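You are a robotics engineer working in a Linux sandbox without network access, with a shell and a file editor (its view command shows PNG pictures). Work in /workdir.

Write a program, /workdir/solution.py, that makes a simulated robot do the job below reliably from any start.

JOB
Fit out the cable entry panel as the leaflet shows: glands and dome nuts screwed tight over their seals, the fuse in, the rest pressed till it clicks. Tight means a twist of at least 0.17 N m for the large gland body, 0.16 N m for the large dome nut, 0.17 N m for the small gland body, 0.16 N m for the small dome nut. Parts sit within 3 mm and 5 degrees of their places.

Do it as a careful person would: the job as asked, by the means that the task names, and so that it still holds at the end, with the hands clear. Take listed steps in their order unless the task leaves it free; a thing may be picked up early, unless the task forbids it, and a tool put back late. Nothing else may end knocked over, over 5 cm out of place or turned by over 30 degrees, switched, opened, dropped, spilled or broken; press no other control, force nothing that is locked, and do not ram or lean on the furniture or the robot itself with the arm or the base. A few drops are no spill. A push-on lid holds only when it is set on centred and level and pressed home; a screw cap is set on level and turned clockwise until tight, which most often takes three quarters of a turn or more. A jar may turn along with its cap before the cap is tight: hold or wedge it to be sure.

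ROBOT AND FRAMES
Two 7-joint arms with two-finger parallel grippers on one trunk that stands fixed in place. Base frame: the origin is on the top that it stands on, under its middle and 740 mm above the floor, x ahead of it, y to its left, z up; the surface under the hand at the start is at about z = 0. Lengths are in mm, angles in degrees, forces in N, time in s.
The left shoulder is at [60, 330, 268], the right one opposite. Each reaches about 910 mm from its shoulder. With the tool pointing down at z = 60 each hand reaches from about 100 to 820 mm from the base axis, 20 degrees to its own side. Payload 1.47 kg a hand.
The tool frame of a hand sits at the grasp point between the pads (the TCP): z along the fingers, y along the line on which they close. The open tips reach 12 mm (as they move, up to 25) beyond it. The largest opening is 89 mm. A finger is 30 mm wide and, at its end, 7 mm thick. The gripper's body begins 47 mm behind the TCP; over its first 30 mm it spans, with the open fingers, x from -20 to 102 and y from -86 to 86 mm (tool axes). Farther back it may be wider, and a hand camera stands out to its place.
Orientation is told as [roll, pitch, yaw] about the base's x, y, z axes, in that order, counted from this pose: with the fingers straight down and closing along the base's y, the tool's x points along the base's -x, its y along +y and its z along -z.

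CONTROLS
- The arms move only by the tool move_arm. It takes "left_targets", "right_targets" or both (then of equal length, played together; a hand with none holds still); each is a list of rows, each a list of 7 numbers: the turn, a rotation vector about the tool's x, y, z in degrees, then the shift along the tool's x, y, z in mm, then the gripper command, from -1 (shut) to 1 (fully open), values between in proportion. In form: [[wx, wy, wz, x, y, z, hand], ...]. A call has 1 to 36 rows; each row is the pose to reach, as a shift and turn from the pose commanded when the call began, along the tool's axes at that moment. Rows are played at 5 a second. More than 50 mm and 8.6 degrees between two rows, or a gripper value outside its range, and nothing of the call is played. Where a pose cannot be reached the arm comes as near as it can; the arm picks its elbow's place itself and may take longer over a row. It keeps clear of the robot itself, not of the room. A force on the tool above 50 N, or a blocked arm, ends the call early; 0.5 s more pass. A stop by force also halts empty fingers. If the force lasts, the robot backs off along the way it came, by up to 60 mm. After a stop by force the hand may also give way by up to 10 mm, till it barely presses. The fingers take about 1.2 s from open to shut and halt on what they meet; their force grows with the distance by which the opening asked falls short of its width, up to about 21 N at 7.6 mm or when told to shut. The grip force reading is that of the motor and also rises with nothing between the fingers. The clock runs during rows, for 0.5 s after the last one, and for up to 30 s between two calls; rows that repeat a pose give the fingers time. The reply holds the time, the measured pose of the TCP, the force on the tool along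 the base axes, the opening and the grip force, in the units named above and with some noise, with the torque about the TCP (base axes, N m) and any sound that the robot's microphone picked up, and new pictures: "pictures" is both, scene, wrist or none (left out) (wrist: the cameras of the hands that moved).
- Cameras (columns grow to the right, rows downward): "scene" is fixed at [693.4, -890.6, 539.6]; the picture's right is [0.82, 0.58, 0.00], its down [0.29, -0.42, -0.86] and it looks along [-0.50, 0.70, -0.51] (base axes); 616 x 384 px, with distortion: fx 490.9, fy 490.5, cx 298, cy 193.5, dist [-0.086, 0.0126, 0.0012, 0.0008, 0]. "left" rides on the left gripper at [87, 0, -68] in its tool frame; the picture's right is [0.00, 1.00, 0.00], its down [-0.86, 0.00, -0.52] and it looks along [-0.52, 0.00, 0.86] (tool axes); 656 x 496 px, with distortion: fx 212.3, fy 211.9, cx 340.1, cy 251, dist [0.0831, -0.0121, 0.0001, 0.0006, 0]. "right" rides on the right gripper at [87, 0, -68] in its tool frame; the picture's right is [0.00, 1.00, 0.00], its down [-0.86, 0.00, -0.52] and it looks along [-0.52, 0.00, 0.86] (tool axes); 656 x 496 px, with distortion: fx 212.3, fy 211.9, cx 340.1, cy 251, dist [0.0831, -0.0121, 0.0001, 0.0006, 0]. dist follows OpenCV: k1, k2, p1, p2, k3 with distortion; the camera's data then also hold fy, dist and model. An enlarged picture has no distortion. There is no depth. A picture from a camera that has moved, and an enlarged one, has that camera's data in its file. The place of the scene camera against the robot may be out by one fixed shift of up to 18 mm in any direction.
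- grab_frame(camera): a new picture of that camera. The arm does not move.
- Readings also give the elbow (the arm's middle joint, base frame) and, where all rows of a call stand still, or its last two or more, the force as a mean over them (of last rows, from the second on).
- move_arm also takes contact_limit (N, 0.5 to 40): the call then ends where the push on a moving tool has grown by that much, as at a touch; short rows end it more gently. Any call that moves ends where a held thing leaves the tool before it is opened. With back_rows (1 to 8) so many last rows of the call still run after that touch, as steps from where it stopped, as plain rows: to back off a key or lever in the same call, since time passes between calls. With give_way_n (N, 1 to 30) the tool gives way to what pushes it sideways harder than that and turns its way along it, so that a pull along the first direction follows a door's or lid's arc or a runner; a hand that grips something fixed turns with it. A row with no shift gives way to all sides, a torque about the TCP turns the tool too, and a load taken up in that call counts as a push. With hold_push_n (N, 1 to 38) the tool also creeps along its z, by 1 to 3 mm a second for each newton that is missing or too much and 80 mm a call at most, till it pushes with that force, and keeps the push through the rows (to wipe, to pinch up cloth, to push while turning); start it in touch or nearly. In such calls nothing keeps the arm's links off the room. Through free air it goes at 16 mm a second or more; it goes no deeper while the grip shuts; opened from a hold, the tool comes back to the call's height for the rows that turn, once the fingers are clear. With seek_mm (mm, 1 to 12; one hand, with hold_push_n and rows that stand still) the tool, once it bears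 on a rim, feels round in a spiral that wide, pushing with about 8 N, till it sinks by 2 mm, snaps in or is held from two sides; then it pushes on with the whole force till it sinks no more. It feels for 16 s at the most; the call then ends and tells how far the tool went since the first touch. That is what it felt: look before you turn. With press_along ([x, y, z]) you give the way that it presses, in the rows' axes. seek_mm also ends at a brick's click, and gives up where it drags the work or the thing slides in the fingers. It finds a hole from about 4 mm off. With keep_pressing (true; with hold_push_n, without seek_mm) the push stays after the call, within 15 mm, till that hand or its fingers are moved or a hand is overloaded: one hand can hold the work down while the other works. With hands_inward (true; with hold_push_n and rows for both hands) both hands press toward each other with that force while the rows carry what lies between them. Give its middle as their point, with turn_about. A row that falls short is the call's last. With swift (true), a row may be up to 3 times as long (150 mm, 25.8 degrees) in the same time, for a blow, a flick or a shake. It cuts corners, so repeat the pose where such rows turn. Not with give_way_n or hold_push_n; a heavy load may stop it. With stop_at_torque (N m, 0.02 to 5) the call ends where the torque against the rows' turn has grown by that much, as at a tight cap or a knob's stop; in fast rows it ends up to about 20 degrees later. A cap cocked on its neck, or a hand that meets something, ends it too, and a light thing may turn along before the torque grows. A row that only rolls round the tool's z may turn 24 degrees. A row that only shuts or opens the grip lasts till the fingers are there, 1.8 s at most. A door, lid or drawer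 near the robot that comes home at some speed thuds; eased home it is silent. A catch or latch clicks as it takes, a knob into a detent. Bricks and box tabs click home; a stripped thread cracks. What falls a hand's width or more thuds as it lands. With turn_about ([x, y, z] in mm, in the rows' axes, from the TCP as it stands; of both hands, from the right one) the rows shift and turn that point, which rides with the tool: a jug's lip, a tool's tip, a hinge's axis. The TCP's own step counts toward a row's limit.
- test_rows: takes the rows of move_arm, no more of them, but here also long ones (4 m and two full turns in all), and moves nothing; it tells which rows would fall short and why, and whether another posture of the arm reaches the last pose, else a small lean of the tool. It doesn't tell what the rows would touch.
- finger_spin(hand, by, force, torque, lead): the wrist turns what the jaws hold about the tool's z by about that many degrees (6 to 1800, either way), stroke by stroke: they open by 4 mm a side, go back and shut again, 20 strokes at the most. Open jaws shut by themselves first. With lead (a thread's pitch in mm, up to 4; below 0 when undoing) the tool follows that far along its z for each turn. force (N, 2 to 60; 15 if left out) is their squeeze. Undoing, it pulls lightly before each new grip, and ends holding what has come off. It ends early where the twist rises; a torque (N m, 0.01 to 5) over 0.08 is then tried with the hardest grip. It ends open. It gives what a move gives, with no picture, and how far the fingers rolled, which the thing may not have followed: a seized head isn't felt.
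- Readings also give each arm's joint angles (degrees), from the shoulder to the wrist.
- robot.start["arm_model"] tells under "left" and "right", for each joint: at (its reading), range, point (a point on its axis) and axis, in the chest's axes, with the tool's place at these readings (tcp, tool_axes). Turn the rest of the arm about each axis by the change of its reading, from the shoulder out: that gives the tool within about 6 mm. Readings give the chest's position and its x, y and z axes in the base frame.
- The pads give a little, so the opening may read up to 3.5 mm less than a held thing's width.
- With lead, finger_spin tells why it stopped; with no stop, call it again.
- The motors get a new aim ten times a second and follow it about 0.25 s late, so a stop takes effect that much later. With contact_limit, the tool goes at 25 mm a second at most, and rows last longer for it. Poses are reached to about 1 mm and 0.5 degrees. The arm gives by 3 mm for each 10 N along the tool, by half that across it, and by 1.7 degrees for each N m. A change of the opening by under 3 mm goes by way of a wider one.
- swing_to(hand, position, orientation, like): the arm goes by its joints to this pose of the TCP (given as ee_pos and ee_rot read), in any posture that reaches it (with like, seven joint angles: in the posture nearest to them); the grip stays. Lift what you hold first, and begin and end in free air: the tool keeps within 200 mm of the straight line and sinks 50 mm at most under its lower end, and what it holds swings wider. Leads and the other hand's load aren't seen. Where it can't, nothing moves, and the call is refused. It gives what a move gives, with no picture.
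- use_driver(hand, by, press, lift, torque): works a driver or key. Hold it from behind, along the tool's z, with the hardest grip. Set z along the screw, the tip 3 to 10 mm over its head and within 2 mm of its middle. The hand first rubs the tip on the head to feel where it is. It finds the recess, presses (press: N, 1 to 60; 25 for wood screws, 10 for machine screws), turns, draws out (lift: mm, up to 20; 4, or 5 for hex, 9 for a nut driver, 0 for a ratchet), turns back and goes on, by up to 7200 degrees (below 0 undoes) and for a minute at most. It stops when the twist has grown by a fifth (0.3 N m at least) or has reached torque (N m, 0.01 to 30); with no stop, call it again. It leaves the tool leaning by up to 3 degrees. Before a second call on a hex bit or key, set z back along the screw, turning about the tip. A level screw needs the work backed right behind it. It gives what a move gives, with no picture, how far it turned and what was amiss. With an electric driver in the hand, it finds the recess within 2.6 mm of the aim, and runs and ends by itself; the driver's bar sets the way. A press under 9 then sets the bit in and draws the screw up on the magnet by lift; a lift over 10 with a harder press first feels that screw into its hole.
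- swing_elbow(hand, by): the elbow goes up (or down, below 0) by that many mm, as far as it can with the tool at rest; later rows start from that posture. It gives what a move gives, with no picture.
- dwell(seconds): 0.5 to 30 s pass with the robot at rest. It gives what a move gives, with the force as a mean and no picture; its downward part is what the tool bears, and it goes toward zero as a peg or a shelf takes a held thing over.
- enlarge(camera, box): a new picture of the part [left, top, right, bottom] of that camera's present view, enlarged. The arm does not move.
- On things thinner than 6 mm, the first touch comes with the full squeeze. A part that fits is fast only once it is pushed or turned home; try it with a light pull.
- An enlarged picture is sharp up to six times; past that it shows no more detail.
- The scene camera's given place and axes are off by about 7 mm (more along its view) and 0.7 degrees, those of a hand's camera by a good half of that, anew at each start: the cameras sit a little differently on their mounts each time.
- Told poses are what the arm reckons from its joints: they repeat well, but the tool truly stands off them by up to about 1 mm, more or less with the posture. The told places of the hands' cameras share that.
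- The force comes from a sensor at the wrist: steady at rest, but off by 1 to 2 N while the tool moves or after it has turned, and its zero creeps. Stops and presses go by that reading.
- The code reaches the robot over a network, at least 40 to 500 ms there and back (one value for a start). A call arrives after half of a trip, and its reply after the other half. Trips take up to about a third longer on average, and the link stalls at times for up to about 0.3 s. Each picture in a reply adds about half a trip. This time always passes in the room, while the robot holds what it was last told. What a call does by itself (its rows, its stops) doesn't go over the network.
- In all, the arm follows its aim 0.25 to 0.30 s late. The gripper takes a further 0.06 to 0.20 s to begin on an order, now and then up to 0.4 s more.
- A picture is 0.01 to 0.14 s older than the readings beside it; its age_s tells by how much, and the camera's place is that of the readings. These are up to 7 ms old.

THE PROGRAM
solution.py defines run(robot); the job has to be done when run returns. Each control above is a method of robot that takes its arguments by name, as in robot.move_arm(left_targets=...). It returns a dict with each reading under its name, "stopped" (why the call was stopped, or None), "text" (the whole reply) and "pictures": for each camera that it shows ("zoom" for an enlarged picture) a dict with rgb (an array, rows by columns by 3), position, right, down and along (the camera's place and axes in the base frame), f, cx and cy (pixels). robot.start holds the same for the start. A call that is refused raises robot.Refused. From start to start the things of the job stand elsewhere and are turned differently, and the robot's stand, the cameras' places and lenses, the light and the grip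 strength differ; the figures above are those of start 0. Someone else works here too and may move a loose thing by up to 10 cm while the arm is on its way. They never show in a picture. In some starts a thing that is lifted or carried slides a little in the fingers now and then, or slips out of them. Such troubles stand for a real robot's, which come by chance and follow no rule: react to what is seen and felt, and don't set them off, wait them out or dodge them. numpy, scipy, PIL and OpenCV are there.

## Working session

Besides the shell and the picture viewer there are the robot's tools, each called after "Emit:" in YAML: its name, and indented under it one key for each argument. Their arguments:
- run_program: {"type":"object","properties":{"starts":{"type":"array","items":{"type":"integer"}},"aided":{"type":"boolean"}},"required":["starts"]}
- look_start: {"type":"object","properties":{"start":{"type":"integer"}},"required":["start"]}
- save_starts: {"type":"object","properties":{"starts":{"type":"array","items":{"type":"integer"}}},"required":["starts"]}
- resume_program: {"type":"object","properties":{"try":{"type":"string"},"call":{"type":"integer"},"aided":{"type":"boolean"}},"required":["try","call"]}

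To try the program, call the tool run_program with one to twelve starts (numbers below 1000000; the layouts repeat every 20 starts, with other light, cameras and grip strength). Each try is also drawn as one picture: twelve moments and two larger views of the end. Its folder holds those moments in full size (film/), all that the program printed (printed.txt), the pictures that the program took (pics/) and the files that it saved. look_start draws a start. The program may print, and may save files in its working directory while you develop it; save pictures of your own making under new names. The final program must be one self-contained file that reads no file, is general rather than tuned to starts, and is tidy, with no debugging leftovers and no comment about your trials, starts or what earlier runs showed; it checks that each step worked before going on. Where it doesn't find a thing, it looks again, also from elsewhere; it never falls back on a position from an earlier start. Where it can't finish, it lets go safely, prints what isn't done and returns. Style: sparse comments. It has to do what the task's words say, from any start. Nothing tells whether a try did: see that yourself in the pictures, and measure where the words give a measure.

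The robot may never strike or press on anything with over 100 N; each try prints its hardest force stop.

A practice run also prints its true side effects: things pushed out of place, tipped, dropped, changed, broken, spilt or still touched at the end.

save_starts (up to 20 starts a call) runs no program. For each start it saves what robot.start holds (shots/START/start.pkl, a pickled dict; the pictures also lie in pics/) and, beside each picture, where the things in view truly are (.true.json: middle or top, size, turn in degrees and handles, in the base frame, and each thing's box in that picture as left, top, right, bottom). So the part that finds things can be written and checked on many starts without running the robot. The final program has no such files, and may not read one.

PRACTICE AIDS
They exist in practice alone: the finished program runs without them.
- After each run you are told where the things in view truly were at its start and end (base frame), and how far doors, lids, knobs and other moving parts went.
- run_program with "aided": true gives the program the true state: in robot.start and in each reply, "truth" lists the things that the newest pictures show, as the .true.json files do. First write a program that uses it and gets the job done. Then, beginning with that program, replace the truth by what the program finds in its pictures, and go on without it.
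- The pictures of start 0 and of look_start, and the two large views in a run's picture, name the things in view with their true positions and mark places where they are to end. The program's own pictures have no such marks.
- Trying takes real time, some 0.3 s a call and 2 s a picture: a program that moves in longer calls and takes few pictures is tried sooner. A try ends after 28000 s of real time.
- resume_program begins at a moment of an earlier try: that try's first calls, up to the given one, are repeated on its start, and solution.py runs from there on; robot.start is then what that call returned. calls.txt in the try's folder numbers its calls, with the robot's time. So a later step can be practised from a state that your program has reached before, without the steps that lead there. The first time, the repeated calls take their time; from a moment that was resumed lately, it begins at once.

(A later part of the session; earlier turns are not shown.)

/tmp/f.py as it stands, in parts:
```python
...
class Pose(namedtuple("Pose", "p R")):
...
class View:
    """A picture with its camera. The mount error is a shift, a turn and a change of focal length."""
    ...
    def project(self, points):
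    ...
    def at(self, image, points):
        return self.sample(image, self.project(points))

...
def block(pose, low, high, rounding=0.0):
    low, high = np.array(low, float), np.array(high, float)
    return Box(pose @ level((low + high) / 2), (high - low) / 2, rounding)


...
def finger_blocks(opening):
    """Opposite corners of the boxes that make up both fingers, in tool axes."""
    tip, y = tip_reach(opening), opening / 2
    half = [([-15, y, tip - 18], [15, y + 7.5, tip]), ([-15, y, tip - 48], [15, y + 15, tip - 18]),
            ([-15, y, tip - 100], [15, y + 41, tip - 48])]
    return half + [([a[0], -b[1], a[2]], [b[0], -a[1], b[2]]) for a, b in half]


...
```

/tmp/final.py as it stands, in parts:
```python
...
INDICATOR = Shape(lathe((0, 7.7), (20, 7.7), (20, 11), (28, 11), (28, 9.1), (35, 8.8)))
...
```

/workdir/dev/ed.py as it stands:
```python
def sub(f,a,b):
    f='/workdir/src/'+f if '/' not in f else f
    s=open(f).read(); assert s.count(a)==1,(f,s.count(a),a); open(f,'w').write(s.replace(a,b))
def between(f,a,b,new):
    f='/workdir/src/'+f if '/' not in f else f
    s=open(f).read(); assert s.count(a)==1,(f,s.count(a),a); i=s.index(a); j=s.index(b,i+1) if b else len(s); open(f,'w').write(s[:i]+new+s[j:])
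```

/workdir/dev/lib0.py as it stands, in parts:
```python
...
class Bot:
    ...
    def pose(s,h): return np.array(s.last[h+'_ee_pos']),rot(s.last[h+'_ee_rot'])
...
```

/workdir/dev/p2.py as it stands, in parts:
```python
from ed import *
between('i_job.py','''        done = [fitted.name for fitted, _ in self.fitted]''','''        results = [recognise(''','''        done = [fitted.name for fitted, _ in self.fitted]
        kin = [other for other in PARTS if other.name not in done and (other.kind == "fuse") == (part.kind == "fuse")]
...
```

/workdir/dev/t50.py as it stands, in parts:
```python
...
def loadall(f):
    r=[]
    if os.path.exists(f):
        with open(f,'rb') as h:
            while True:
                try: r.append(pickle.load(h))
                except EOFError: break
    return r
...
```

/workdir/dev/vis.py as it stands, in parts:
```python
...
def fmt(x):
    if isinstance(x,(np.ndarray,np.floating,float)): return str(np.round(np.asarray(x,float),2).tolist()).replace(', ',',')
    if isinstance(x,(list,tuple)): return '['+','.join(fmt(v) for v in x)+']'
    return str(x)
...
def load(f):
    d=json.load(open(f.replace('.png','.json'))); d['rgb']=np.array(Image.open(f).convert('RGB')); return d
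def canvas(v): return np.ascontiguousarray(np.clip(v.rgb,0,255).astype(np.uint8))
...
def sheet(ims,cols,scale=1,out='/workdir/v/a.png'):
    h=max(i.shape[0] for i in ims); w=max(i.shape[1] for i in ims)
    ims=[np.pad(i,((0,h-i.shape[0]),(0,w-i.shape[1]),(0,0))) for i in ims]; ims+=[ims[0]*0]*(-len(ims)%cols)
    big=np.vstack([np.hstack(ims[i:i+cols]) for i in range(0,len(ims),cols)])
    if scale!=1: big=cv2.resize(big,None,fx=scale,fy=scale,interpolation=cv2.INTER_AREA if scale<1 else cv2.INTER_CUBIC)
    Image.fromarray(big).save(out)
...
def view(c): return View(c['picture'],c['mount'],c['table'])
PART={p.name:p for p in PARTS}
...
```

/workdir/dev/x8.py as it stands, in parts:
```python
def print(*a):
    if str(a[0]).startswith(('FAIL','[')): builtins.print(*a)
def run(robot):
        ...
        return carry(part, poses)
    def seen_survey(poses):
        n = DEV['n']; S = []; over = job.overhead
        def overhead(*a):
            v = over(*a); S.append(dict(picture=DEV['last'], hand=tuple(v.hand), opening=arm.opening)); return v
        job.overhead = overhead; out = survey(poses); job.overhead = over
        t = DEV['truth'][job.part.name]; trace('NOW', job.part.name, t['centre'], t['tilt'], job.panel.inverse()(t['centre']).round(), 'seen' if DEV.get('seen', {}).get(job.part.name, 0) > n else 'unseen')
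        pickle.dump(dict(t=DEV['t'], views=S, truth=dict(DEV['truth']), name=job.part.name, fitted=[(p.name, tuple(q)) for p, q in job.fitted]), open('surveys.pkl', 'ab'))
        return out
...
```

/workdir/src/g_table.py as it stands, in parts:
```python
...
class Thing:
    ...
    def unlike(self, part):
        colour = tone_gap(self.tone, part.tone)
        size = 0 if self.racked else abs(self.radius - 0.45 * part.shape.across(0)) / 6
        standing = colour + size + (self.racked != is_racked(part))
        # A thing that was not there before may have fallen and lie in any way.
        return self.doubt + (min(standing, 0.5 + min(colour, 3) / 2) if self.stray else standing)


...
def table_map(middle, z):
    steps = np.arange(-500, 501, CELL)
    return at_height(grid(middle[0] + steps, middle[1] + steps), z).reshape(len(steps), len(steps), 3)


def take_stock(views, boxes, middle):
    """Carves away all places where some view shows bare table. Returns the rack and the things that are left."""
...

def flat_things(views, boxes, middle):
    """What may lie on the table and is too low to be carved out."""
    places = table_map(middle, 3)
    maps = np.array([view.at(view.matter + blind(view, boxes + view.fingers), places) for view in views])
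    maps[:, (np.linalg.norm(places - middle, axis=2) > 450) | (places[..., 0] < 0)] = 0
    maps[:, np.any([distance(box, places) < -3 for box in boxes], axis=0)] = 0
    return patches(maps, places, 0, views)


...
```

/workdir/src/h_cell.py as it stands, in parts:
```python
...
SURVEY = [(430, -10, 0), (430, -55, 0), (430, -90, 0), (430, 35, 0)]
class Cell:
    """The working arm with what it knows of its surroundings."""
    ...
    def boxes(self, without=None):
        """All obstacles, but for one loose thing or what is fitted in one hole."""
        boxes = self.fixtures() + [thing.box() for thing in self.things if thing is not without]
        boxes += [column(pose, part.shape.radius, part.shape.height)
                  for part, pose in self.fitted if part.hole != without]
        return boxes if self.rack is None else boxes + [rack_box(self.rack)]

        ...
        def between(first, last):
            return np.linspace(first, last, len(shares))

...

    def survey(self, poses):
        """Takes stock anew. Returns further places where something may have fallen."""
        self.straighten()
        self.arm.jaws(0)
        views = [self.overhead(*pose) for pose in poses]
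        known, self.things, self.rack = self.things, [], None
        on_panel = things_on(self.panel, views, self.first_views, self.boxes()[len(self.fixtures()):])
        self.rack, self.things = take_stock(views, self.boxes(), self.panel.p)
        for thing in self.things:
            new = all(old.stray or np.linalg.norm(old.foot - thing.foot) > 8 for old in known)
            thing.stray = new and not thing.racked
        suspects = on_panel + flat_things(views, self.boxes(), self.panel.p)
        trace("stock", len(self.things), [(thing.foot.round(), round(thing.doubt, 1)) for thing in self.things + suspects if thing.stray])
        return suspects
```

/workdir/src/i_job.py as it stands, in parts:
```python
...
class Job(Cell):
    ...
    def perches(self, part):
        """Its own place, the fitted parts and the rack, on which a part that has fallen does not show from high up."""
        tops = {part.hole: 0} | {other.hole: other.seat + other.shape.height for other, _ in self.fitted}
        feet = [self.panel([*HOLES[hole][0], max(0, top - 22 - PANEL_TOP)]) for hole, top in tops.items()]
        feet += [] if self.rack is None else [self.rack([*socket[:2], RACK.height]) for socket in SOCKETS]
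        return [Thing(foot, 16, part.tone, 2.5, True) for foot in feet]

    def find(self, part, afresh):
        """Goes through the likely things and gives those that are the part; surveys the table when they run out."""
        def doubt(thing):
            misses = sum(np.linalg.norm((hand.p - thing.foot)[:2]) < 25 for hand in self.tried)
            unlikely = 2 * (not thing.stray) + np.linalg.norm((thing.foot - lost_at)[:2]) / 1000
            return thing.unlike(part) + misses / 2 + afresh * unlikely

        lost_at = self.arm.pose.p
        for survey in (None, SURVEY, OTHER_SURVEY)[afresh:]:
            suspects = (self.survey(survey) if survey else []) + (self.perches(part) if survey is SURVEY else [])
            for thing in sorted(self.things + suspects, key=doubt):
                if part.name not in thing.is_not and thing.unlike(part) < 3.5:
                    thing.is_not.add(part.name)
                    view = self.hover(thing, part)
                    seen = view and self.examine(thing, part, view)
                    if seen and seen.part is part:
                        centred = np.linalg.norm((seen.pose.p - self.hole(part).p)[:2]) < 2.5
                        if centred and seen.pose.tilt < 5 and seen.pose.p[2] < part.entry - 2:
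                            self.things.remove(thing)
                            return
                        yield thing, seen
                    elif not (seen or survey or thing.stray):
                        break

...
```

```bash
cd /workdir/dev; grep -E " stock " ../runs/035_start332/log.txt | sed -n 2,4p | cut -c1-300; cat > t54.py <<'E'
from t50 import *
d='/workdir/runs/035_start332'; S=pickle.load(open(d+'/setup.pkl','rb')); L=[s for s in loadall(d+'/surveys.pkl') if s['name']=='green indicator']
ims=[];ms=[]
for s in L[1:3]:
    c=np.array(s['truth']['green indicator']['centre'],float)
    for x in s['views']:
        v=View(x['picture'],S['mount'],S['table']); u=v.project(c)
        if np.isfinite(u).all() and (u>10).all() and (u<v.size-10).all():
            a,b=int(u[0]),int(u[1]); P=np.pad(canvas(v),((25,25),(25,25),(0,0))); M=np.pad(v.matter,25)
            ims.append(P[b:b+50,a:a+50]); ms.append(np.dstack([M[b:b+50,a:a+50]*255]*3).astype(np.uint8))
            print(s['t'],fmt(v.pose.p),fmt(v.at(v.matter,np.array([[c[0],c[1],z] for z in (3,10,20,28)]))))
sheet(ims+ms,len(ims),3)
E
python3 t54.py
```

```text
519 stock 6 [[[386.0,-175.0,45.0],0.5],[[202.0,-48.0,45.0],1.0],[[261.0,-99.0,45.0],1.1],[[151.0,-71.0,45.0],1.1],[[196.0,-11.0,45.0],1.1]]
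613 stock 6 [[[203.0,-47.0,45.0],1.1],[[260.0,-100.0,45.0],1.1],[[152.0,-72.0,45.0],1.1],[[194.0,-10.0,45.0],1.1]]
913 stock 9 [[[-81.0,-7.0,0.0],1.7],[[-67.0,-17.0,0.0],1.5],[[-53.0,-27.0,0.0],1.2],[[109.0,-487.0,0.0],0.9],[[103.0,-525.0,0.0],1.0],[[67.0,-496.0,0.0],1.1],[[44.0,-425.0,0.0],1.1],[[79.0,-455.0,0.0],1.1],[[142.0,-510.0,0.0],1.1]]
613.2 [573.36,-240.2,411.52] [0.0,0.0,0.98,1.0]
613.2 [358.71,95.79,412.29] [1.0,0.0,0.0,0.99]
613.2 [60.61,189.77,411.65] [0.99,0.05,0.0,0.95]
613.2 [487.37,-627.9,411.28] [0.0,0.0,0.99,1.0]
913.0 [424.16,-450.26,411.4] [1.0,1.0,1.0,1.0]
913.0 [385.27,-127.81,412.03] [0.0,0.0,0.53,1.0]
913.0 [147.79,42.98,411.66] [1.0,1.0,1.0,1.0]
913.0 [38.77,122.12,411.9] [1.0,0.5,0.0,0.98]
913.0 [624.66,-409.38,412.26] [0.0,0.0,1.0,1.0]
```

View /workdir/v/a.png

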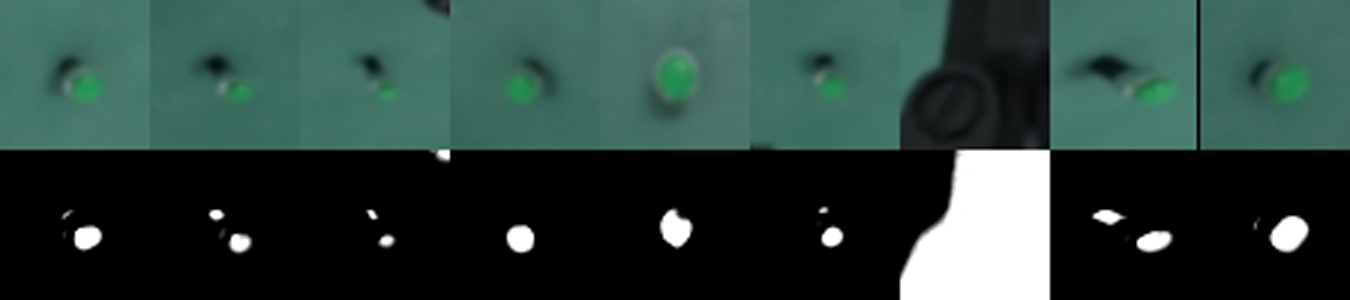

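```bash
cd /workdir/dev; python3 - <<'E'
from ed import *
between('g_table.py','def flat_things(views, boxes, middle):','    maps = np.array([view.at(view.matter + blind','''def faint_things(views, boxes, middle, z):
    """What may be on the table and shows only at this height, so that it is carved away."""
    places = table_map(middle, z)
''')
sub('h_cell.py','''        suspects = on_panel + flat_things(views, self.boxes(), self.panel.p)
''','''        suspects = on_panel + [thing for z in (3, 30) for thing in faint_things(views, self.boxes(), self.panel.p, z)]
''')
E
cat > t55.py <<'E'
from t50 import *
import time
for d in sorted(glob.glob('/workdir/runs/035_*'))[:4]:
  S=pickle.load(open(d+'/setup.pkl','rb'))
  for s in loadall(d+'/surveys.pkl'):
    j=Cell(None); j.panel=Pose(*S['panel']); j.leaflet=Pose(*S['leaflet']); j.fitted=[(PART[a],Pose(*b)) for a,b in s['fitted']]
    V=[]
    for x in s['views']:
        v=View(x['picture'],S['mount'],S['table']); v.fingers=[block(Pose(*x['hand']),*k) for k in finger_blocks(x['opening'])]; V.append(v)
    j.rack,j.things=take_stock(V,j.boxes(),j.panel.p); t=time.time()
    T=faint_things(V,j.boxes(),j.panel.p,30)
    print(d[-3:],int(s['t']),s['name'][:10],s['truth'][s['name']]['centre'],[(fmt(x.foot[:2].round()),round(x.unlike(PART[s['name']]),1)) for x in T],round(time.time()-t,1))
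E
python3 t55.py | sed 's/np.float..//g' | cut -c1-200
```

```text
332 279 blue gland [133.0, 26.0, 11.0] [] 0.6
332 519 green indi [382.0, -176.0, 52.0] [] 0.6
332 613 green indi [426.0, -452.0, 18.0] [('[426.0,-452.0]', (1.5))] 0.5
332 913 green indi [426.0, -452.0, 18.0] [('[426.0,-452.0]', (1.4)), ('[472.0,-331.0]', (3.0)), ('[111.0,-488.0]', (3.0)), ('[108.0,-528.0]', (3.1)), ('[70.0,-506.0]', (3.1)), ('[111.0,-452.0]', (3.1)
332 1026 fuse holde [324.0, -179.0, 61.0] [('[425.0,-453.0]', (2.8))] 0.5
332 1148 fuse cap [456.0, -251.0, 8.0] [('[427.0,-452.0]', (2.6))] 0.6
333 82 large glan [8.0, -203.0, 16.0] [('[191.0,-620.0]', (1.9)), ('[158.0,-593.0]', (2.1)), ('[138.0,-620.0]', (2.1))] 0.6
333 261 small glan [58.0, -61.0, 16.0] [('[191.0,-620.0]', (2.2)), ('[159.0,-592.0]', (2.4))] 0.5
333 409 red gland  [243.0, -81.0, 57.0] [('[193.0,-621.0]', (3.0)), ('[159.0,-595.0]', (3.1)), ('[225.0,-642.0]', (3.1)), ('[121.0,-604.0]', (3.1)), ('[154.0,-629.0]', (3.1))] 0.6
333 510 blue gland [242.0, -14.0, 9.0] [('[191.0,-620.0]', (2.8)), ('[159.0,-592.0]', (2.9)), ('[139.0,-620.0]', (2.9))] 0.5
333 829 mains inle [430.0, -138.0, 14.0] [('[192.0,-620.0]', (2.0)), ('[159.0,-592.0]', (2.1)), ('[427.0,-150.0]', (1.9)), ('[141.0,-621.0]', (2.1))] 0.7
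333 985 fuse cap [596.0, -170.0, 8.0] [('[190.0,-619.0]', (3.0)), ('[157.0,-592.0]', (3.1)), ('[135.0,-617.0]', (3.1)), ('[222.0,-640.0]', (3.1))] 0.7
335 91 large glan [356.0, 394.0, 16.0] [] 0.4
335 264 small glan [533.0, 486.0, 16.0] [] 0.4
335 429 blue gland [328.0, 191.0, 54.0] [] 0.5
335 499 blue gland [363.0, 403.0, 11.0] [] 0.6
335 750 green indi [248.0, 32.0, 18.0] [('[248.0,32.0]', (2.2))] 0.5
335 897 fuse holde [251.0, 171.0, 61.0] [] 0.6
347 242 small glan [475.0, 506.0, 16.0] [('[225.0,482.0]', (1.2)), ('[138.0,474.0]', (1.4)), ('[247.0,439.0]', (1.3)), ('[401.0,618.0]', (1.6)), ('[445.0,604.0]', (1.6)), ('[358.0,632.0]', (1.6))] 0.9
347 602 red gland  [441.0, 124.0, 11.0] [('[233.0,453.0]', (2.6)), ('[215.0,491.0]', (2.7)), ('[236.0,419.0]', (2.8)), ('[432.0,613.0]', (2.8)), ('[392.0,626.0]', (2.8)), ('[135.0,473.0]', (2.8))] 0.8
347 934 green indi [365.0, 26.0, 11.0] [('[225.0,481.0]', (2.6)), ('[241.0,437.0]', (2.7)), ('[136.0,474.0]', (2.7)), ('[440.0,607.0]', (2.8)), ('[396.0,623.0]', (2.8)), ('[472.0,584.0]', (2.9))] 0.9
347 1124 mains inle [262.0, 76.0, 13.0] [('[224.0,480.0]', (1.9)), ('[138.0,473.0]', (1.7)), ('[240.0,436.0]', (2.0)), ('[438.0,608.0]', (2.1)), ('[395.0,621.0]', (2.2)), ('[469.0,580.0]', (2.1))] 0.9
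347 1358 fuse holde [252.0, 197.0, 54.0] [('[223.0,483.0]', (2.0)), ('[137.0,474.0]', (1.8)), ('[242.0,437.0]', (2.2)), ('[441.0,607.0]', (2.1)), ('[396.0,621.0]', (2.1)), ('[470.0,581.0]', (2.1))] 0.
347 1561 white grom [141.0, 38.0, 9.0] [('[235.0,451.0]', (1.5)), ('[218.0,489.0]', (1.6)), ('[137.0,474.0]', (1.9)), ('[434.0,613.0]', (1.7)), ('[392.0,625.0]', (1.8)), ('[466.0,587.0]', (1.8))] 0.9
347 1627 fuse [231.0, -55.0, 20.0] [('[235.0,453.0]', (1.4)), ('[218.0,490.0]', (1.4)), ('[136.0,474.0]', (1.7)), ('[238.0,419.0]', (1.7)), ('[438.0,610.0]', (1.6)), ('[396.0,623.0]', (1.6))] 0.8
```

```bash
cd /workdir/dev; python3 - <<'E'
from ed import *
sub('h_cell.py','for z in (3, 30) for thing','for z in heights for thing')
sub('h_cell.py','''    def survey(self, poses):
        """Takes stock anew. Returns further places where something may have fallen."""''','''    def survey(self, poses, heights):
        """Takes stock anew. Returns further places where something may have fallen, seen at these heights."""''')
sub('i_job.py','''            suspects = (self.survey(survey) if survey else []) + (self.perches(part) if survey is SURVEY else [])
''','''            suspects = self.survey(survey, heights) if survey else []
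            suspects += self.perches(part) if survey is SURVEY else []
''')
sub('i_job.py','''        lost_at = self.arm.pose.p
''','''        lost_at = self.arm.pose.p
        # Of a standing indicator only the lens shows, for its collar mirrors the table.
        heights = (3, 30) if part.shape is INDICATOR else (3,)
''')
E
sed -i 's/def seen_survey(poses)/def seen_survey(*poses)/; s/out = survey(poses)/out = survey(*poses)/' x8.py x9.py; cd ..; python3 dev/final.py; cp solution.py dev/final_v2.py; rm -rf src_v2; cp -r src src_v2; diff dev/final_v1.py dev/final_v2.py | grep -c '^[<>]'
```

```text
unused local search row
unused local hunt row
undefined set()
1913 lines; 0 over 120; longest 120
134
```

Emit:
run_program:
  starts: [352,353,354,355,356,357,358,359,360,361,362,363]
  aided: false

```text
start 352: the program ran to its end; ended at 626 s after 418 calls; force stops 0; side effects: none; picture: runs/036_start352/film.png
truly, at the start (base frame, mm): red gland seal middle [166.0, 76.0, 11.0], turned -31.0 degrees; blue gland seal middle [112.0, 88.0, 11.0], turned -70.0 degrees; fuse middle [534.0, -232.0, 20.0], turned -44.0 degrees; large gland body middle [113.0, -120.0, 16.0], turned -50.0 degrees; large dome nut middle [300.0, 26.0, 11.0], turned -52.0 degrees; small gland body middle [129.0, 17.0, 16.0], turned -7.0 degrees; small dome nut middle [202.0, 165.0, 11.0], turned -40.0 degrees; mains inlet middle [457.0, -330.0, 14.0], turned -24.0 degrees; green indicator middle [563.0, -260.0, 22.0], turned -44.0 degrees; white grommet middle [389.0, -303.0, 9.0], turned -23.0 degrees; fuse holder middle [506.0, -204.0, 20.0], turned -44.0 degrees; fuse cap middle [521.0, -291.0, 7.0], turned -58.0 degrees; leaflet middle [525.0, 57.0,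 133.0], turned -56.0 degrees; parts block middle [534.0, -232.0, 8.0], turned -44.0 degrees
truly, at the end (base frame, mm): red gland seal middle [234.0, -70.0, 66.0], turned -50.0 degrees; blue gland seal middle [281.0, -118.0, 66.0], turned -117.0 degrees; fuse middle [303.0, -176.0, 50.0], turned -27.0 degrees; large gland body middle [234.0, -70.0, 53.0], turned 116.0 degrees; large dome nut middle [234.0, -70.0, 72.0], turned 177.0 degrees; small gland body middle [281.0, -117.0, 53.0], turned 14.0 degrees; small dome nut middle [281.0, -117.0, 72.0], turned 94.0 degrees; mains inlet middle [376.0, -178.0, 43.0], turned -45.0 degrees; green indicator middle [338.0, -140.0, 43.0], turned -28.0 degrees; white grommet middle [339.0, -215.0, 47.0], turned -61.0 degrees; fuse holder middle [303.0, -175.0, 41.0], turned -9.0 degrees; fuse cap middle [303.0, -175.0, 63.0], turned -26.0 degrees; parts block middle [534.0, -232.0, 8.0], turned -44.0 degrees; leaflet middle [525.0, 57.0, 133.0], turned -56.0 degrees
The panel is fitted out.

start 353: the program ran to its end; ended at 890 s after 551 calls; force stops 0; side effects: none; picture: runs/036_start353/film.png
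truly, at the start (base frame, mm): red gland seal middle [269.0, -71.0, 11.0], turned -24.0 degrees; blue gland seal middle [181.0, 100.0, 11.0], turned -77.0 degrees; fuse middle [580.0, -258.0, 20.0], turned -20.0 degrees; large gland body middle [95.0, -197.0, 16.0], turned -9.0 degrees; large dome nut middle [312.0, -32.0, 11.0], turned -31.0 degrees; small gland body middle [58.0, -61.0, 16.0], turned -60.0 degrees; small dome nut middle [208.0, 154.0, 11.0], turned -47.0 degrees; mains inlet middle [293.0, -385.0, 14.0], turned -29.0 degrees; green indicator middle [618.0, -271.0, 22.0], turned -20.0 degrees; white grommet middle [570.0, -401.0, 9.0], turned -66.0 degrees; fuse holder middle [542.0, -244.0, 20.0], turned -20.0 degrees; fuse cap middle [472.0, -182.0, 7.0], turned -81.0 degrees; leaflet middle [464.0, 46.0, 133.0], turned -46.0 degrees; parts block middle [580.0, -258.0, 8.0], turned -20.0 degrees
truly, at the end (base frame, mm): red gland seal middle [234.0, -141.0, 66.0], turned -23.0 degrees; blue gland seal middle [282.0, -188.0, 66.0], turned -120.0 degrees; fuse middle [302.0, -247.0, 50.0], turned -13.0 degrees; large gland body middle [234.0, -141.0, 53.0], turned -58.0 degrees; large dome nut middle [234.0, -141.0, 72.0], turned -126.0 degrees; small gland body middle [281.0, -188.0, 53.0], turned 3.0 degrees; small dome nut middle [281.0, -188.0, 72.0], turned 84.0 degrees; mains inlet middle [376.0, -249.0, 43.0], turned -45.0 degrees; green indicator middle [338.0, -211.0, 43.0], turned 3.0 degrees; white grommet middle [339.0, -286.0, 47.0], turned -99.0 degrees; fuse holder middle [303.0, -246.0, 41.0], turned -15.0 degrees; fuse cap middle [303.0, -246.0, 63.0], turned -77.0 degrees; parts block middle [578.0, -258.0, 8.0], turned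 -20.0 degrees; leaflet middle [464.0, 46.0, 133.0], turned -46.0 degrees
large gland body: it is no longer where it was seen; trying again
The panel is fitted out.

start 354: the program ran to its end; ended at 644 s after 415 calls; force stops 0; side effects: none; picture: runs/036_start354/film.png
truly, at the start (base frame, mm): red gland seal middle [404.0, 441.0, 11.0], turned -130.0 degrees; blue gland seal middle [459.0, 451.0, 11.0], turned -104.0 degrees; fuse middle [231.0, -9.0, 20.0], turned -122.0 degrees; large gland body middle [295.0, 356.0, 16.0], turned -144.0 degrees; large dome nut middle [486.0, 231.0, 11.0], turned -74.0 degrees; small gland body middle [407.0, 518.0, 16.0], turned -140.0 degrees; small dome nut middle [545.0, 277.0, 11.0], turned -108.0 degrees; mains inlet middle [24.0, 104.0, 14.0], turned -82.0 degrees; green indicator middle [210.0, -43.0, 22.0], turned -122.0 degrees; white grommet middle [140.0, -88.0, 9.0], turned -156.0 degrees; fuse holder middle [253.0, 25.0, 20.0], turned -122.0 degrees; leaflet middle [558.0, 39.0, 133.0], turned -129.0 degrees; parts block middle [231.0, -9.0, 8.0], turned -122.0 degrees
truly, at the end (base frame, mm): red gland seal middle [355.0, 261.0, 66.0], turned -159.0 degrees; blue gland seal middle [307.0, 214.0, 66.0], turned -145.0 degrees; fuse middle [249.0, 192.0, 50.0], turned -97.0 degrees; large gland body middle [354.0, 261.0, 53.0], turned 77.0 degrees; large dome nut middle [354.0, 261.0, 72.0], turned 112.0 degrees; small gland body middle [307.0, 214.0, 53.0], turned 5.0 degrees; small dome nut middle [307.0, 214.0, 72.0], turned 31.0 degrees; mains inlet middle [246.0, 119.0, 43.0], turned -135.0 degrees; green indicator middle [284.0, 157.0, 43.0], turned -85.0 degrees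; white grommet middle [209.0, 156.0, 47.0], turned -11.0 degrees; fuse holder middle [249.0, 192.0, 41.0], turned -98.0 degrees; fuse cap middle [249.0, 192.0, 64.0], turned -115.0 degrees; parts block middle [231.0, -8.0, 8.0], turned -122.0 degrees; leaflet middle [558.0, 39.0, 133.0], turned -129.0 degrees
The panel is fitted out.

start 355: the program ran to its end; ended at 696 s after 450 calls; force stops 0; side effects: none; picture: runs/036_start355/film.png
truly, at the start (base frame, mm): red gland seal middle [479.0, 306.0, 11.0], turned -164.0 degrees; blue gland seal middle [604.0, 311.0, 11.0], turned -106.0 degrees; fuse middle [244.0, -81.0, 20.0], turned -163.0 degrees; large gland body middle [405.0, 458.0, 16.0], turned -152.0 degrees; large dome nut middle [542.0, 270.0, 11.0], turned -138.0 degrees; small gland body middle [475.0, 406.0, 16.0], turned -129.0 degrees; small dome nut middle [566.0, 447.0, 11.0], turned -93.0 degrees; mains inlet middle [309.0, 46.0, 14.0], turned -69.0 degrees; green indicator middle [206.0, -93.0, 22.0], turned -163.0 degrees; white grommet middle [103.0, 83.0, 9.0], turned -165.0 degrees; fuse holder middle [283.0, -70.0, 20.0], turned -163.0 degrees; fuse cap middle [137.0, -23.0, 7.0], turned -147.0 degrees; leaflet middle [580.0, 55.0, 133.0], turned -139.0 degrees; parts block middle [244.0, -81.0, 8.0], turned -163.0 degrees
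truly, at the end (base frame, mm): red gland seal middle [354.0, 261.0, 66.0], turned -178.0 degrees; blue gland seal middle [307.0, 214.0, 66.0], turned -146.0 degrees; fuse middle [249.0, 192.0, 50.0], turned -137.0 degrees; large gland body middle [354.0, 261.0, 53.0], turned 17.0 degrees; large dome nut middle [354.0, 261.0, 72.0], turned 51.0 degrees; small gland body middle [307.0, 214.0, 53.0], turned 65.0 degrees; small dome nut middle [307.0, 214.0, 72.0], turned 150.0 degrees; mains inlet middle [246.0, 119.0, 43.0], turned -135.0 degrees; green indicator middle [284.0, 157.0, 43.0], turned -126.0 degrees; white grommet middle [209.0, 156.0, 47.0], turned 115.0 degrees; fuse holder middle [249.0, 192.0, 41.0], turned -139.0 degrees; fuse cap middle [249.0, 193.0, 64.0], turned -108.0 degrees; parts block middle [244.0, -80.0, 8.0], turned -163.0 degrees; leaflet middle [580.0, 55.0, 133.0], turned -139.0 degrees
small dome nut: it is no longer where it was seen; trying again
The panel is fitted out.

start 356: the program ran to its end; ended at 865 s after 506 calls; force stops 0; side effects: none; picture: runs/036_start356/film.png
truly, at the start (base frame, mm): red gland seal middle [518.0, 308.0, 11.0], turned -147.0 degrees; blue gland seal middle [415.0, 446.0, 11.0], turned -132.0 degrees; fuse middle [209.0, -55.0, 20.0], turned -103.0 degrees; large gland body middle [314.0, 371.0, 16.0], turned -119.0 degrees; large dome nut middle [540.0, 179.0, 11.0], turned -119.0 degrees; small gland body middle [462.0, 471.0, 16.0], turned -149.0 degrees; small dome nut middle [571.0, 337.0, 11.0], turned -99.0 degrees; mains inlet middle [40.0, 80.0, 14.0], turned -86.0 degrees; green indicator middle [199.0, -94.0, 22.0], turned -103.0 degrees; white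 grommet middle [104.0, 129.0, 9.0], turned -121.0 degrees; fuse holder middle [218.0, -17.0, 20.0], turned -103.0 degrees; fuse cap middle [270.0, 23.0, 7.0], turned -158.0 degrees; leaflet middle [552.0, -41.0, 133.0], turned -139.0 degrees; parts block middle [209.0, -55.0, 8.0], turned -103.0 degrees
truly, at the end (base frame, mm): red gland seal middle [355.0, 261.0, 66.0], turned -160.0 degrees; large gland body middle [354.0, 261.0, 53.0], turned -163.0 degrees; large dome nut middle [354.0, 261.0, 72.0], turned 172.0 degrees; small gland body middle [307.0, 214.0, 53.0], turned 125.0 degrees; small dome nut middle [307.0, 214.0, 72.0], turned 27.0 degrees; mains inlet middle [246.0, 119.0, 43.0], turned -135.0 degrees; green indicator middle [284.0, 157.0, 43.0], turned -66.0 degrees; white grommet middle [209.0, 156.0, 47.0], turned -5.0 degrees; fuse holder middle [249.0, 192.0, 41.0], turned -80.0 degrees; fuse cap middle [249.0, 192.0, 63.0], turned -134.0 degrees; parts block middle [208.0, -55.0, 8.0], turned -102.0 degrees; leaflet middle [552.0, -41.0, 133.0], turned -139.0 degrees
large dome nut: it is no longer where it was seen; trying again
mains inlet: it is no longer where it was seen; trying again
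The panel is fitted out.

start 357: the program ran to its end; ended at 730 s after 428 calls; force stops 0; side effects: none; picture: runs/036_start357/film.png
truly, at the start (base frame, mm): red gland seal middle [505.0, 182.0, 11.0], turned -143.0 degrees; blue gland seal middle [494.0, 396.0, 11.0], turned -165.0 degrees; fuse middle [218.0, -40.0, 20.0], turned -119.0 degrees; large gland body middle [426.0, 400.0, 16.0], turned -152.0 degrees; large dome nut middle [535.0, 242.0, 11.0], turned -94.0 degrees; small gland body middle [416.0, 513.0, 16.0], turned -91.0 degrees; small dome nut middle [604.0, 398.0, 11.0], turned -110.0 degrees; mains inlet middle [115.0, 134.0, 14.0], turned -80.0 degrees; green indicator middle [199.0, -75.0, 22.0], turned -119.0 degrees; white grommet middle [130.0, -22.0, 9.0], turned -142.0 degrees; fuse holder middle [238.0, -5.0, 20.0], turned -119.0 degrees; fuse cap middle [146.0, 54.0, 7.0], turned -115.0 degrees; leaflet middle [519.0, 0.0, 133.0], turned -137.0 degrees; parts block middle [218.0, -40.0, 8.0], turned -119.0 degrees
truly, at the end (base frame, mm): red gland seal middle [354.0, 261.0, 66.0], turned -142.0 degrees; blue gland seal middle [307.0, 214.0, 66.0], turned 155.0 degrees; large gland body middle [354.0, 261.0, 53.0], turned 17.0 degrees; large dome nut middle [354.0, 261.0, 72.0], turned 112.0 degrees; small gland body middle [307.0, 214.0, 53.0], turned 65.0 degrees; small dome nut middle [307.0, 214.0, 72.0], turned 28.0 degrees; mains inlet middle [246.0, 119.0, 43.0], turned -135.0 degrees; green indicator middle [284.0, 157.0, 43.0], turned -82.0 degrees; white grommet middle [209.0, 156.0, 47.0], turned -176.0 degrees; fuse holder middle [249.0, 192.0, 41.0], turned -95.0 degrees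; fuse cap middle [249.0, 192.0, 64.0], turned -77.0 degrees; parts block middle [218.0, -39.0, 8.0], turned -118.0 degrees; leaflet middle [519.0, 0.0, 133.0], turned -137.0 degrees
The panel is fitted out.

start 358: the program ran to its end; ended at 851 s after 534 calls; force stops 0; side effects: none; picture: runs/036_start358/film.png
truly, at the start (base frame, mm): red gland seal middle [285.0, 86.0, 11.0], turned -74.0 degrees; fuse middle [519.0, -166.0, 20.0], turned -52.0 degrees; large gland body middle [80.0, -140.0, 16.0], turned -45.0 degrees; large dome nut middle [300.0, -25.0, 11.0], turned 13.0 degrees; small gland body middle [100.0, -22.0, 16.0], turned -67.0 degrees; small dome nut middle [116.0, 49.0, 11.0], turned -43.0 degrees; mains inlet middle [455.0, -340.0, 14.0], turned -35.0 degrees; green indicator middle [544.0, -198.0, 22.0], turned -52.0 degrees; white grommet middle [417.0, -402.0, 9.0], turned -78.0 degrees; fuse holder middle [494.0, -135.0, 20.0], turned -52.0 degrees; fuse cap middle [484.0, -289.0, 7.0], turned -67.0 degrees; leaflet middle [486.0, 130.0, 133.0], turned -34.0 degrees; parts block middle [519.0, -166.0, 8.0], turned -52.0 degrees
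truly, at the end (base frame, mm): red gland seal middle [269.0, -106.0, 66.0], turned -87.0 degrees; blue gland seal middle [316.0, -153.0, 66.0], turned -95.0 degrees; fuse middle [338.0, -211.0, 50.0], turned -43.0 degrees; large gland body middle [269.0, -105.0, 53.0], turned -133.0 degrees; large dome nut middle [269.0, -105.0, 72.0], turned -76.0 degrees; small gland body middle [317.0, -153.0, 53.0], turned -55.0 degrees; small dome nut middle [317.0, -153.0, 72.0], turned -93.0 degrees; mains inlet middle [412.0, -214.0, 43.0], turned -45.0 degrees; green indicator middle [373.0, -175.0, 43.0], turned -41.0 degrees; white grommet middle [375.0, -250.0, 47.0], turned 178.0 degrees; fuse holder middle [338.0, -211.0, 41.0], turned -58.0 degrees; fuse cap middle [338.0, -211.0, 63.0], turned -44.0 degrees; parts block middle [517.0, -167.0, 8.0], turned -51.0 degrees; leaflet middle [486.0, 130.0, 133.0], turned -34.0 degrees
The panel is fitted out.

start 359: the program ran to its end; ended at 711 s after 463 calls; force stops 0; side effects: none; picture: runs/036_start359/film.png
truly, at the start (base frame, mm): red gland seal middle [108.0, -30.0, 11.0], turned -61.0 degrees; blue gland seal middle [179.0, 148.0, 11.0], turned -37.0 degrees; fuse middle [551.0, -250.0, 20.0], turned -44.0 degrees; large gland body middle [288.0, 16.0, 16.0], turned -5.0 degrees; large dome nut middle [236.0, 67.0, 11.0], turned -18.0 degrees; small gland body middle [78.0, 80.0, 16.0], turned -34.0 degrees; small dome nut middle [269.0, 163.0, 11.0], turned -38.0 degrees; mains inlet middle [340.0, -305.0, 14.0], turned 7.0 degrees; green indicator middle [579.0, -278.0, 22.0], turned -44.0 degrees; white grommet middle [498.0, -356.0, 9.0], turned -8.0 degrees; fuse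 holder middle [522.0, -222.0, 20.0], turned -44.0 degrees; fuse cap middle [494.0, -138.0, 7.0], turned -83.0 degrees; leaflet middle [529.0, 63.0, 133.0], turned -48.0 degrees; parts block middle [551.0, -250.0, 8.0], turned -44.0 degrees
truly, at the end (base frame, mm): red gland seal middle [234.0, -70.0, 66.0], turned -78.0 degrees; blue gland seal middle [281.0, -118.0, 66.0], turned -67.0 degrees; fuse middle [302.0, -176.0, 50.0], turned -22.0 degrees; large gland body middle [234.0, -70.0, 53.0], turned -64.0 degrees; large dome nut middle [234.0, -70.0, 72.0], turned -57.0 degrees; small gland body middle [281.0, -117.0, 53.0], turned -106.0 degrees; small dome nut middle [281.0, -117.0, 72.0], turned 94.0 degrees; mains inlet middle [376.0, -178.0, 43.0], turned -45.0 degrees; green indicator middle [338.0, -140.0, 43.0], turned -10.0 degrees; white grommet middle [339.0, -215.0, 47.0], turned 65.0 degrees; fuse holder middle [303.0, -175.0, 41.0], turned -27.0 degrees; fuse cap middle [303.0, -175.0, 63.0], turned -82.0 degrees; parts block middle [548.0, -251.0, 8.0], turned -44.0 degrees; leaflet middle [529.0, 63.0, 133.0], turned -48.0 degrees
red gland seal: it is no longer where it was seen; trying again
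The panel is fitted out.

start 360: the program ran to its end; ended at 795 s after 467 calls; force stops 0; side effects: none; picture: runs/036_start360/film.png
truly, at the start (base frame, mm): blue gland seal middle [214.0, 52.0, 11.0], turned -67.0 degrees; fuse middle [586.0, -307.0, 20.0], turned -41.0 degrees; large gland body middle [21.0, -151.0, 16.0], turned -25.0 degrees; large dome nut middle [297.0, -62.0, 11.0], turned -34.0 degrees; small gland body middle [89.0, -64.0, 16.0], turned -59.0 degrees; small dome nut middle [55.0, 68.0, 11.0], turned -55.0 degrees; mains inlet middle [483.0, -241.0, 14.0], turned -34.0 degrees; green indicator middle [616.0, -333.0, 22.0], turned -41.0 degrees; white grommet middle [386.0, -410.0, 9.0], turned -35.0 degrees; fuse holder middle [555.0, -281.0, 20.0], turned -41.0 degrees; fuse cap middle [499.0, -386.0, 7.0], turned -79.0 degrees; leaflet middle [488.0, 20.0, 133.0], turned -42.0 degrees; parts block middle [586.0, -307.0, 8.0], turned -41.0 degrees
truly, at the end (base frame, mm): red gland seal middle [234.0, -141.0, 66.0], turned -52.0 degrees; blue gland seal middle [281.0, -188.0, 66.0], turned -110.0 degrees; fuse middle [303.0, -246.0, 50.0], turned -18.0 degrees; large gland body middle [234.0, -141.0, 53.0], turned 107.0 degrees; large dome nut middle [234.0, -141.0, 72.0], turned -127.0 degrees; small gland body middle [281.0, -188.0, 53.0], turned 3.0 degrees; small dome nut middle [281.0, -188.0, 72.0], turned -156.0 degrees; mains inlet middle [376.0, -249.0, 43.0], turned -45.0 degrees; green indicator middle [338.0, -211.0, 43.0], turned -18.0 degrees; white grommet middle [339.0, -286.0, 47.0], turned -87.0 degrees; fuse holder middle [303.0, -246.0, 41.0], turned -22.0 degrees; fuse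 cap middle [303.0, -246.0, 63.0], turned -60.0 degrees; leaflet middle [488.0, 20.0, 133.0], turned -42.0 degrees; parts block middle [583.0, -307.0, 8.0], turned -40.0 degrees
The panel is fitted out.

start 361: the program ran to its end; ended at 650 s after 453 calls; force stops 0; side effects: none; picture: runs/036_start361/film.png
truly, at the start (base frame, mm): red gland seal middle [474.0, 365.0, 11.0], turned -161.0 degrees; blue gland seal middle [515.0, 409.0, 11.0], turned -131.0 degrees; fuse middle [239.0, -48.0, 20.0], turned -126.0 degrees; large gland body middle [390.0, 447.0, 16.0], turned -116.0 degrees; large dome nut middle [440.0, 196.0, 11.0], turned -76.0 degrees; small gland body middle [434.0, 508.0, 16.0], turned -105.0 degrees; small dome nut middle [447.0, 304.0, 11.0], turned -108.0 degrees; mains inlet middle [51.0, 79.0, 14.0], turned -128.0 degrees; green indicator middle [216.0, -81.0, 22.0], turned -126.0 degrees; white grommet middle [118.0, -87.0, 9.0], turned -117.0 degrees; fuse holder middle [263.0, -16.0, 20.0], turned -126.0 degrees; fuse cap middle [136.0, -17.0, 7.0], turned -109.0 degrees; leaflet middle [553.0, -17.0, 133.0], turned -130.0 degrees; parts block middle [239.0, -48.0, 8.0], turned -126.0 degrees
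truly, at the end (base frame, mm): red gland seal middle [354.0, 261.0, 66.0], turned -174.0 degrees; blue gland seal middle [307.0, 214.0, 66.0], turned -173.0 degrees; fuse middle [249.0, 192.0, 50.0], turned -96.0 degrees; large gland body middle [354.0, 261.0, 53.0], turned 77.0 degrees; large dome nut middle [354.0, 261.0, 72.0], turned 113.0 degrees; small gland body middle [307.0, 214.0, 53.0], turned 125.0 degrees; small dome nut middle [307.0, 214.0, 72.0], turned 145.0 degrees; mains inlet middle [246.0, 119.0, 43.0], turned -135.0 degrees; green indicator middle [284.0, 157.0, 43.0], turned -88.0 degrees; white grommet middle [209.0, 156.0, 47.0], turned -167.0 degrees; fuse holder middle [249.0, 192.0, 41.0], turned -101.0 degrees; fuse cap middle [249.0, 192.0, 63.0], turned -70.0 degrees; parts block middle [238.0, -47.0, 8.0], turned -126.0 degrees; leaflet middle [553.0, -17.0, 133.0], turned -130.0 degrees
The panel is fitted out.

start 362: the program ran to its end; ended at 786 s after 533 calls; force stops 0; side effects: none; picture: runs/036_start362/film.png
truly, at the start (base frame, mm): red gland seal middle [156.0, 31.0, 11.0], turned -75.0 degrees; blue gland seal middle [112.0, 103.0, 11.0], turned -58.0 degrees; fuse middle [507.0, -163.0, 20.0], turned -62.0 degrees; large gland body middle [140.0, -93.0, 16.0], turned -73.0 degrees; large dome nut middle [320.0, 87.0, 11.0], turned 7.0 degrees; small gland body middle [79.0, -54.0, 16.0], turned -43.0 degrees; small dome nut middle [84.0, 47.0, 11.0], turned -1.0 degrees; mains inlet middle [477.0, -320.0, 14.0], turned -10.0 degrees; green indicator middle [526.0, -198.0, 22.0], turned -62.0 degrees; white grommet middle [404.0, -364.0, 9.0], turned -63.0 degrees; fuse holder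 middle [488.0, -127.0, 20.0], turned -62.0 degrees; fuse cap middle [468.0, -402.0, 7.0], turned -80.0 degrees; leaflet middle [521.0, 99.0, 133.0], turned -47.0 degrees; parts block middle [507.0, -163.0, 8.0], turned -62.0 degrees
truly, at the end (base frame, mm): red gland seal middle [270.0, -106.0, 66.0], turned -103.0 degrees; blue gland seal middle [317.0, -153.0, 66.0], turned -114.0 degrees; fuse middle [338.0, -211.0, 50.0], turned -52.0 degrees; large gland body middle [269.0, -105.0, 53.0], turned -13.0 degrees; large dome nut middle [269.0, -105.0, 72.0], turned -126.0 degrees; small gland body middle [317.0, -153.0, 53.0], turned 5.0 degrees; small dome nut middle [317.0, -153.0, 72.0], turned 26.0 degrees; mains inlet middle [412.0, -214.0, 43.0], turned -45.0 degrees; green indicator middle [373.0, -175.0, 43.0], turned -50.0 degrees; white grommet middle [375.0, -250.0, 47.0], turned 42.0 degrees; fuse holder middle [338.0, -211.0, 41.0], turned -68.0 degrees; fuse cap middle [338.0, -211.0, 63.0], turned -43.0 degrees; parts block middle [505.0, -163.0, 8.0], turned -61.0 degrees; leaflet middle [521.0, 99.0, 133.0], turned -47.0 degrees
small dome nut: it slipped out of the fingers; trying again
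small dome nut: it is no longer where it was seen; trying again
The panel is fitted out.

start 363: the program ran to its end; ended at 650 s after 457 calls; force stops 0; side effects: none; picture: runs/036_start363/film.png
truly, at the start (base frame, mm): red gland seal middle [159.0, 1.0, 11.0], turned -26.0 degrees; blue gland seal middle [184.0, 57.0, 11.0], turned -58.0 degrees; fuse middle [579.0, -336.0, 20.0], turned -33.0 degrees; large gland body middle [95.0, -70.0, 16.0], turned -24.0 degrees; large dome nut middle [231.0, -9.0, 11.0], turned -48.0 degrees; small gland body middle [29.0, -124.0, 16.0], turned -14.0 degrees; small dome nut middle [274.0, 93.0, 11.0], turned 12.0 degrees; mains inlet middle [340.0, -431.0, 14.0], turned -44.0 degrees; green indicator middle [613.0, -358.0, 22.0], turned -33.0 degrees; white grommet middle [530.0, -380.0, 9.0], turned -60.0 degrees; fuse holder middle [546.0, -314.0, 20.0], turned -33.0 degrees; fuse cap middle [435.0, -356.0, 7.0], turned -23.0 degrees; leaflet middle [505.0, -44.0, 133.0], turned -42.0 degrees; parts block middle [579.0, -336.0, 8.0], turned -33.0 degrees
truly, at the end (base frame, mm): blue gland seal middle [282.0, -188.0, 66.0], turned -100.0 degrees; fuse middle [303.0, -246.0, 50.0], turned -14.0 degrees; large gland body middle [234.0, -141.0, 53.0], turned -13.0 degrees; large dome nut middle [234.0, -141.0, 72.0], turned 174.0 degrees; small gland body middle [281.0, -188.0, 53.0], turned 122.0 degrees; small dome nut middle [281.0, -188.0, 72.0], turned -156.0 degrees; mains inlet middle [376.0, -249.0, 43.0], turned -45.0 degrees; green indicator middle [338.0, -211.0, 43.0], turned -10.0 degrees; white grommet middle [339.0, -286.0, 47.0], turned -81.0 degrees; fuse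 holder middle [303.0, -246.0, 41.0], turned -14.0 degrees; fuse cap middle [303.0, -246.0, 63.0], turned -4.0 degrees; leaflet middle [505.0, -44.0, 133.0], turned -42.0 degrees; parts block middle [577.0, -336.0, 8.0], turned -33.0 degrees
small dome nut: it is no longer where it was seen; trying again
The panel is fitted out.
```

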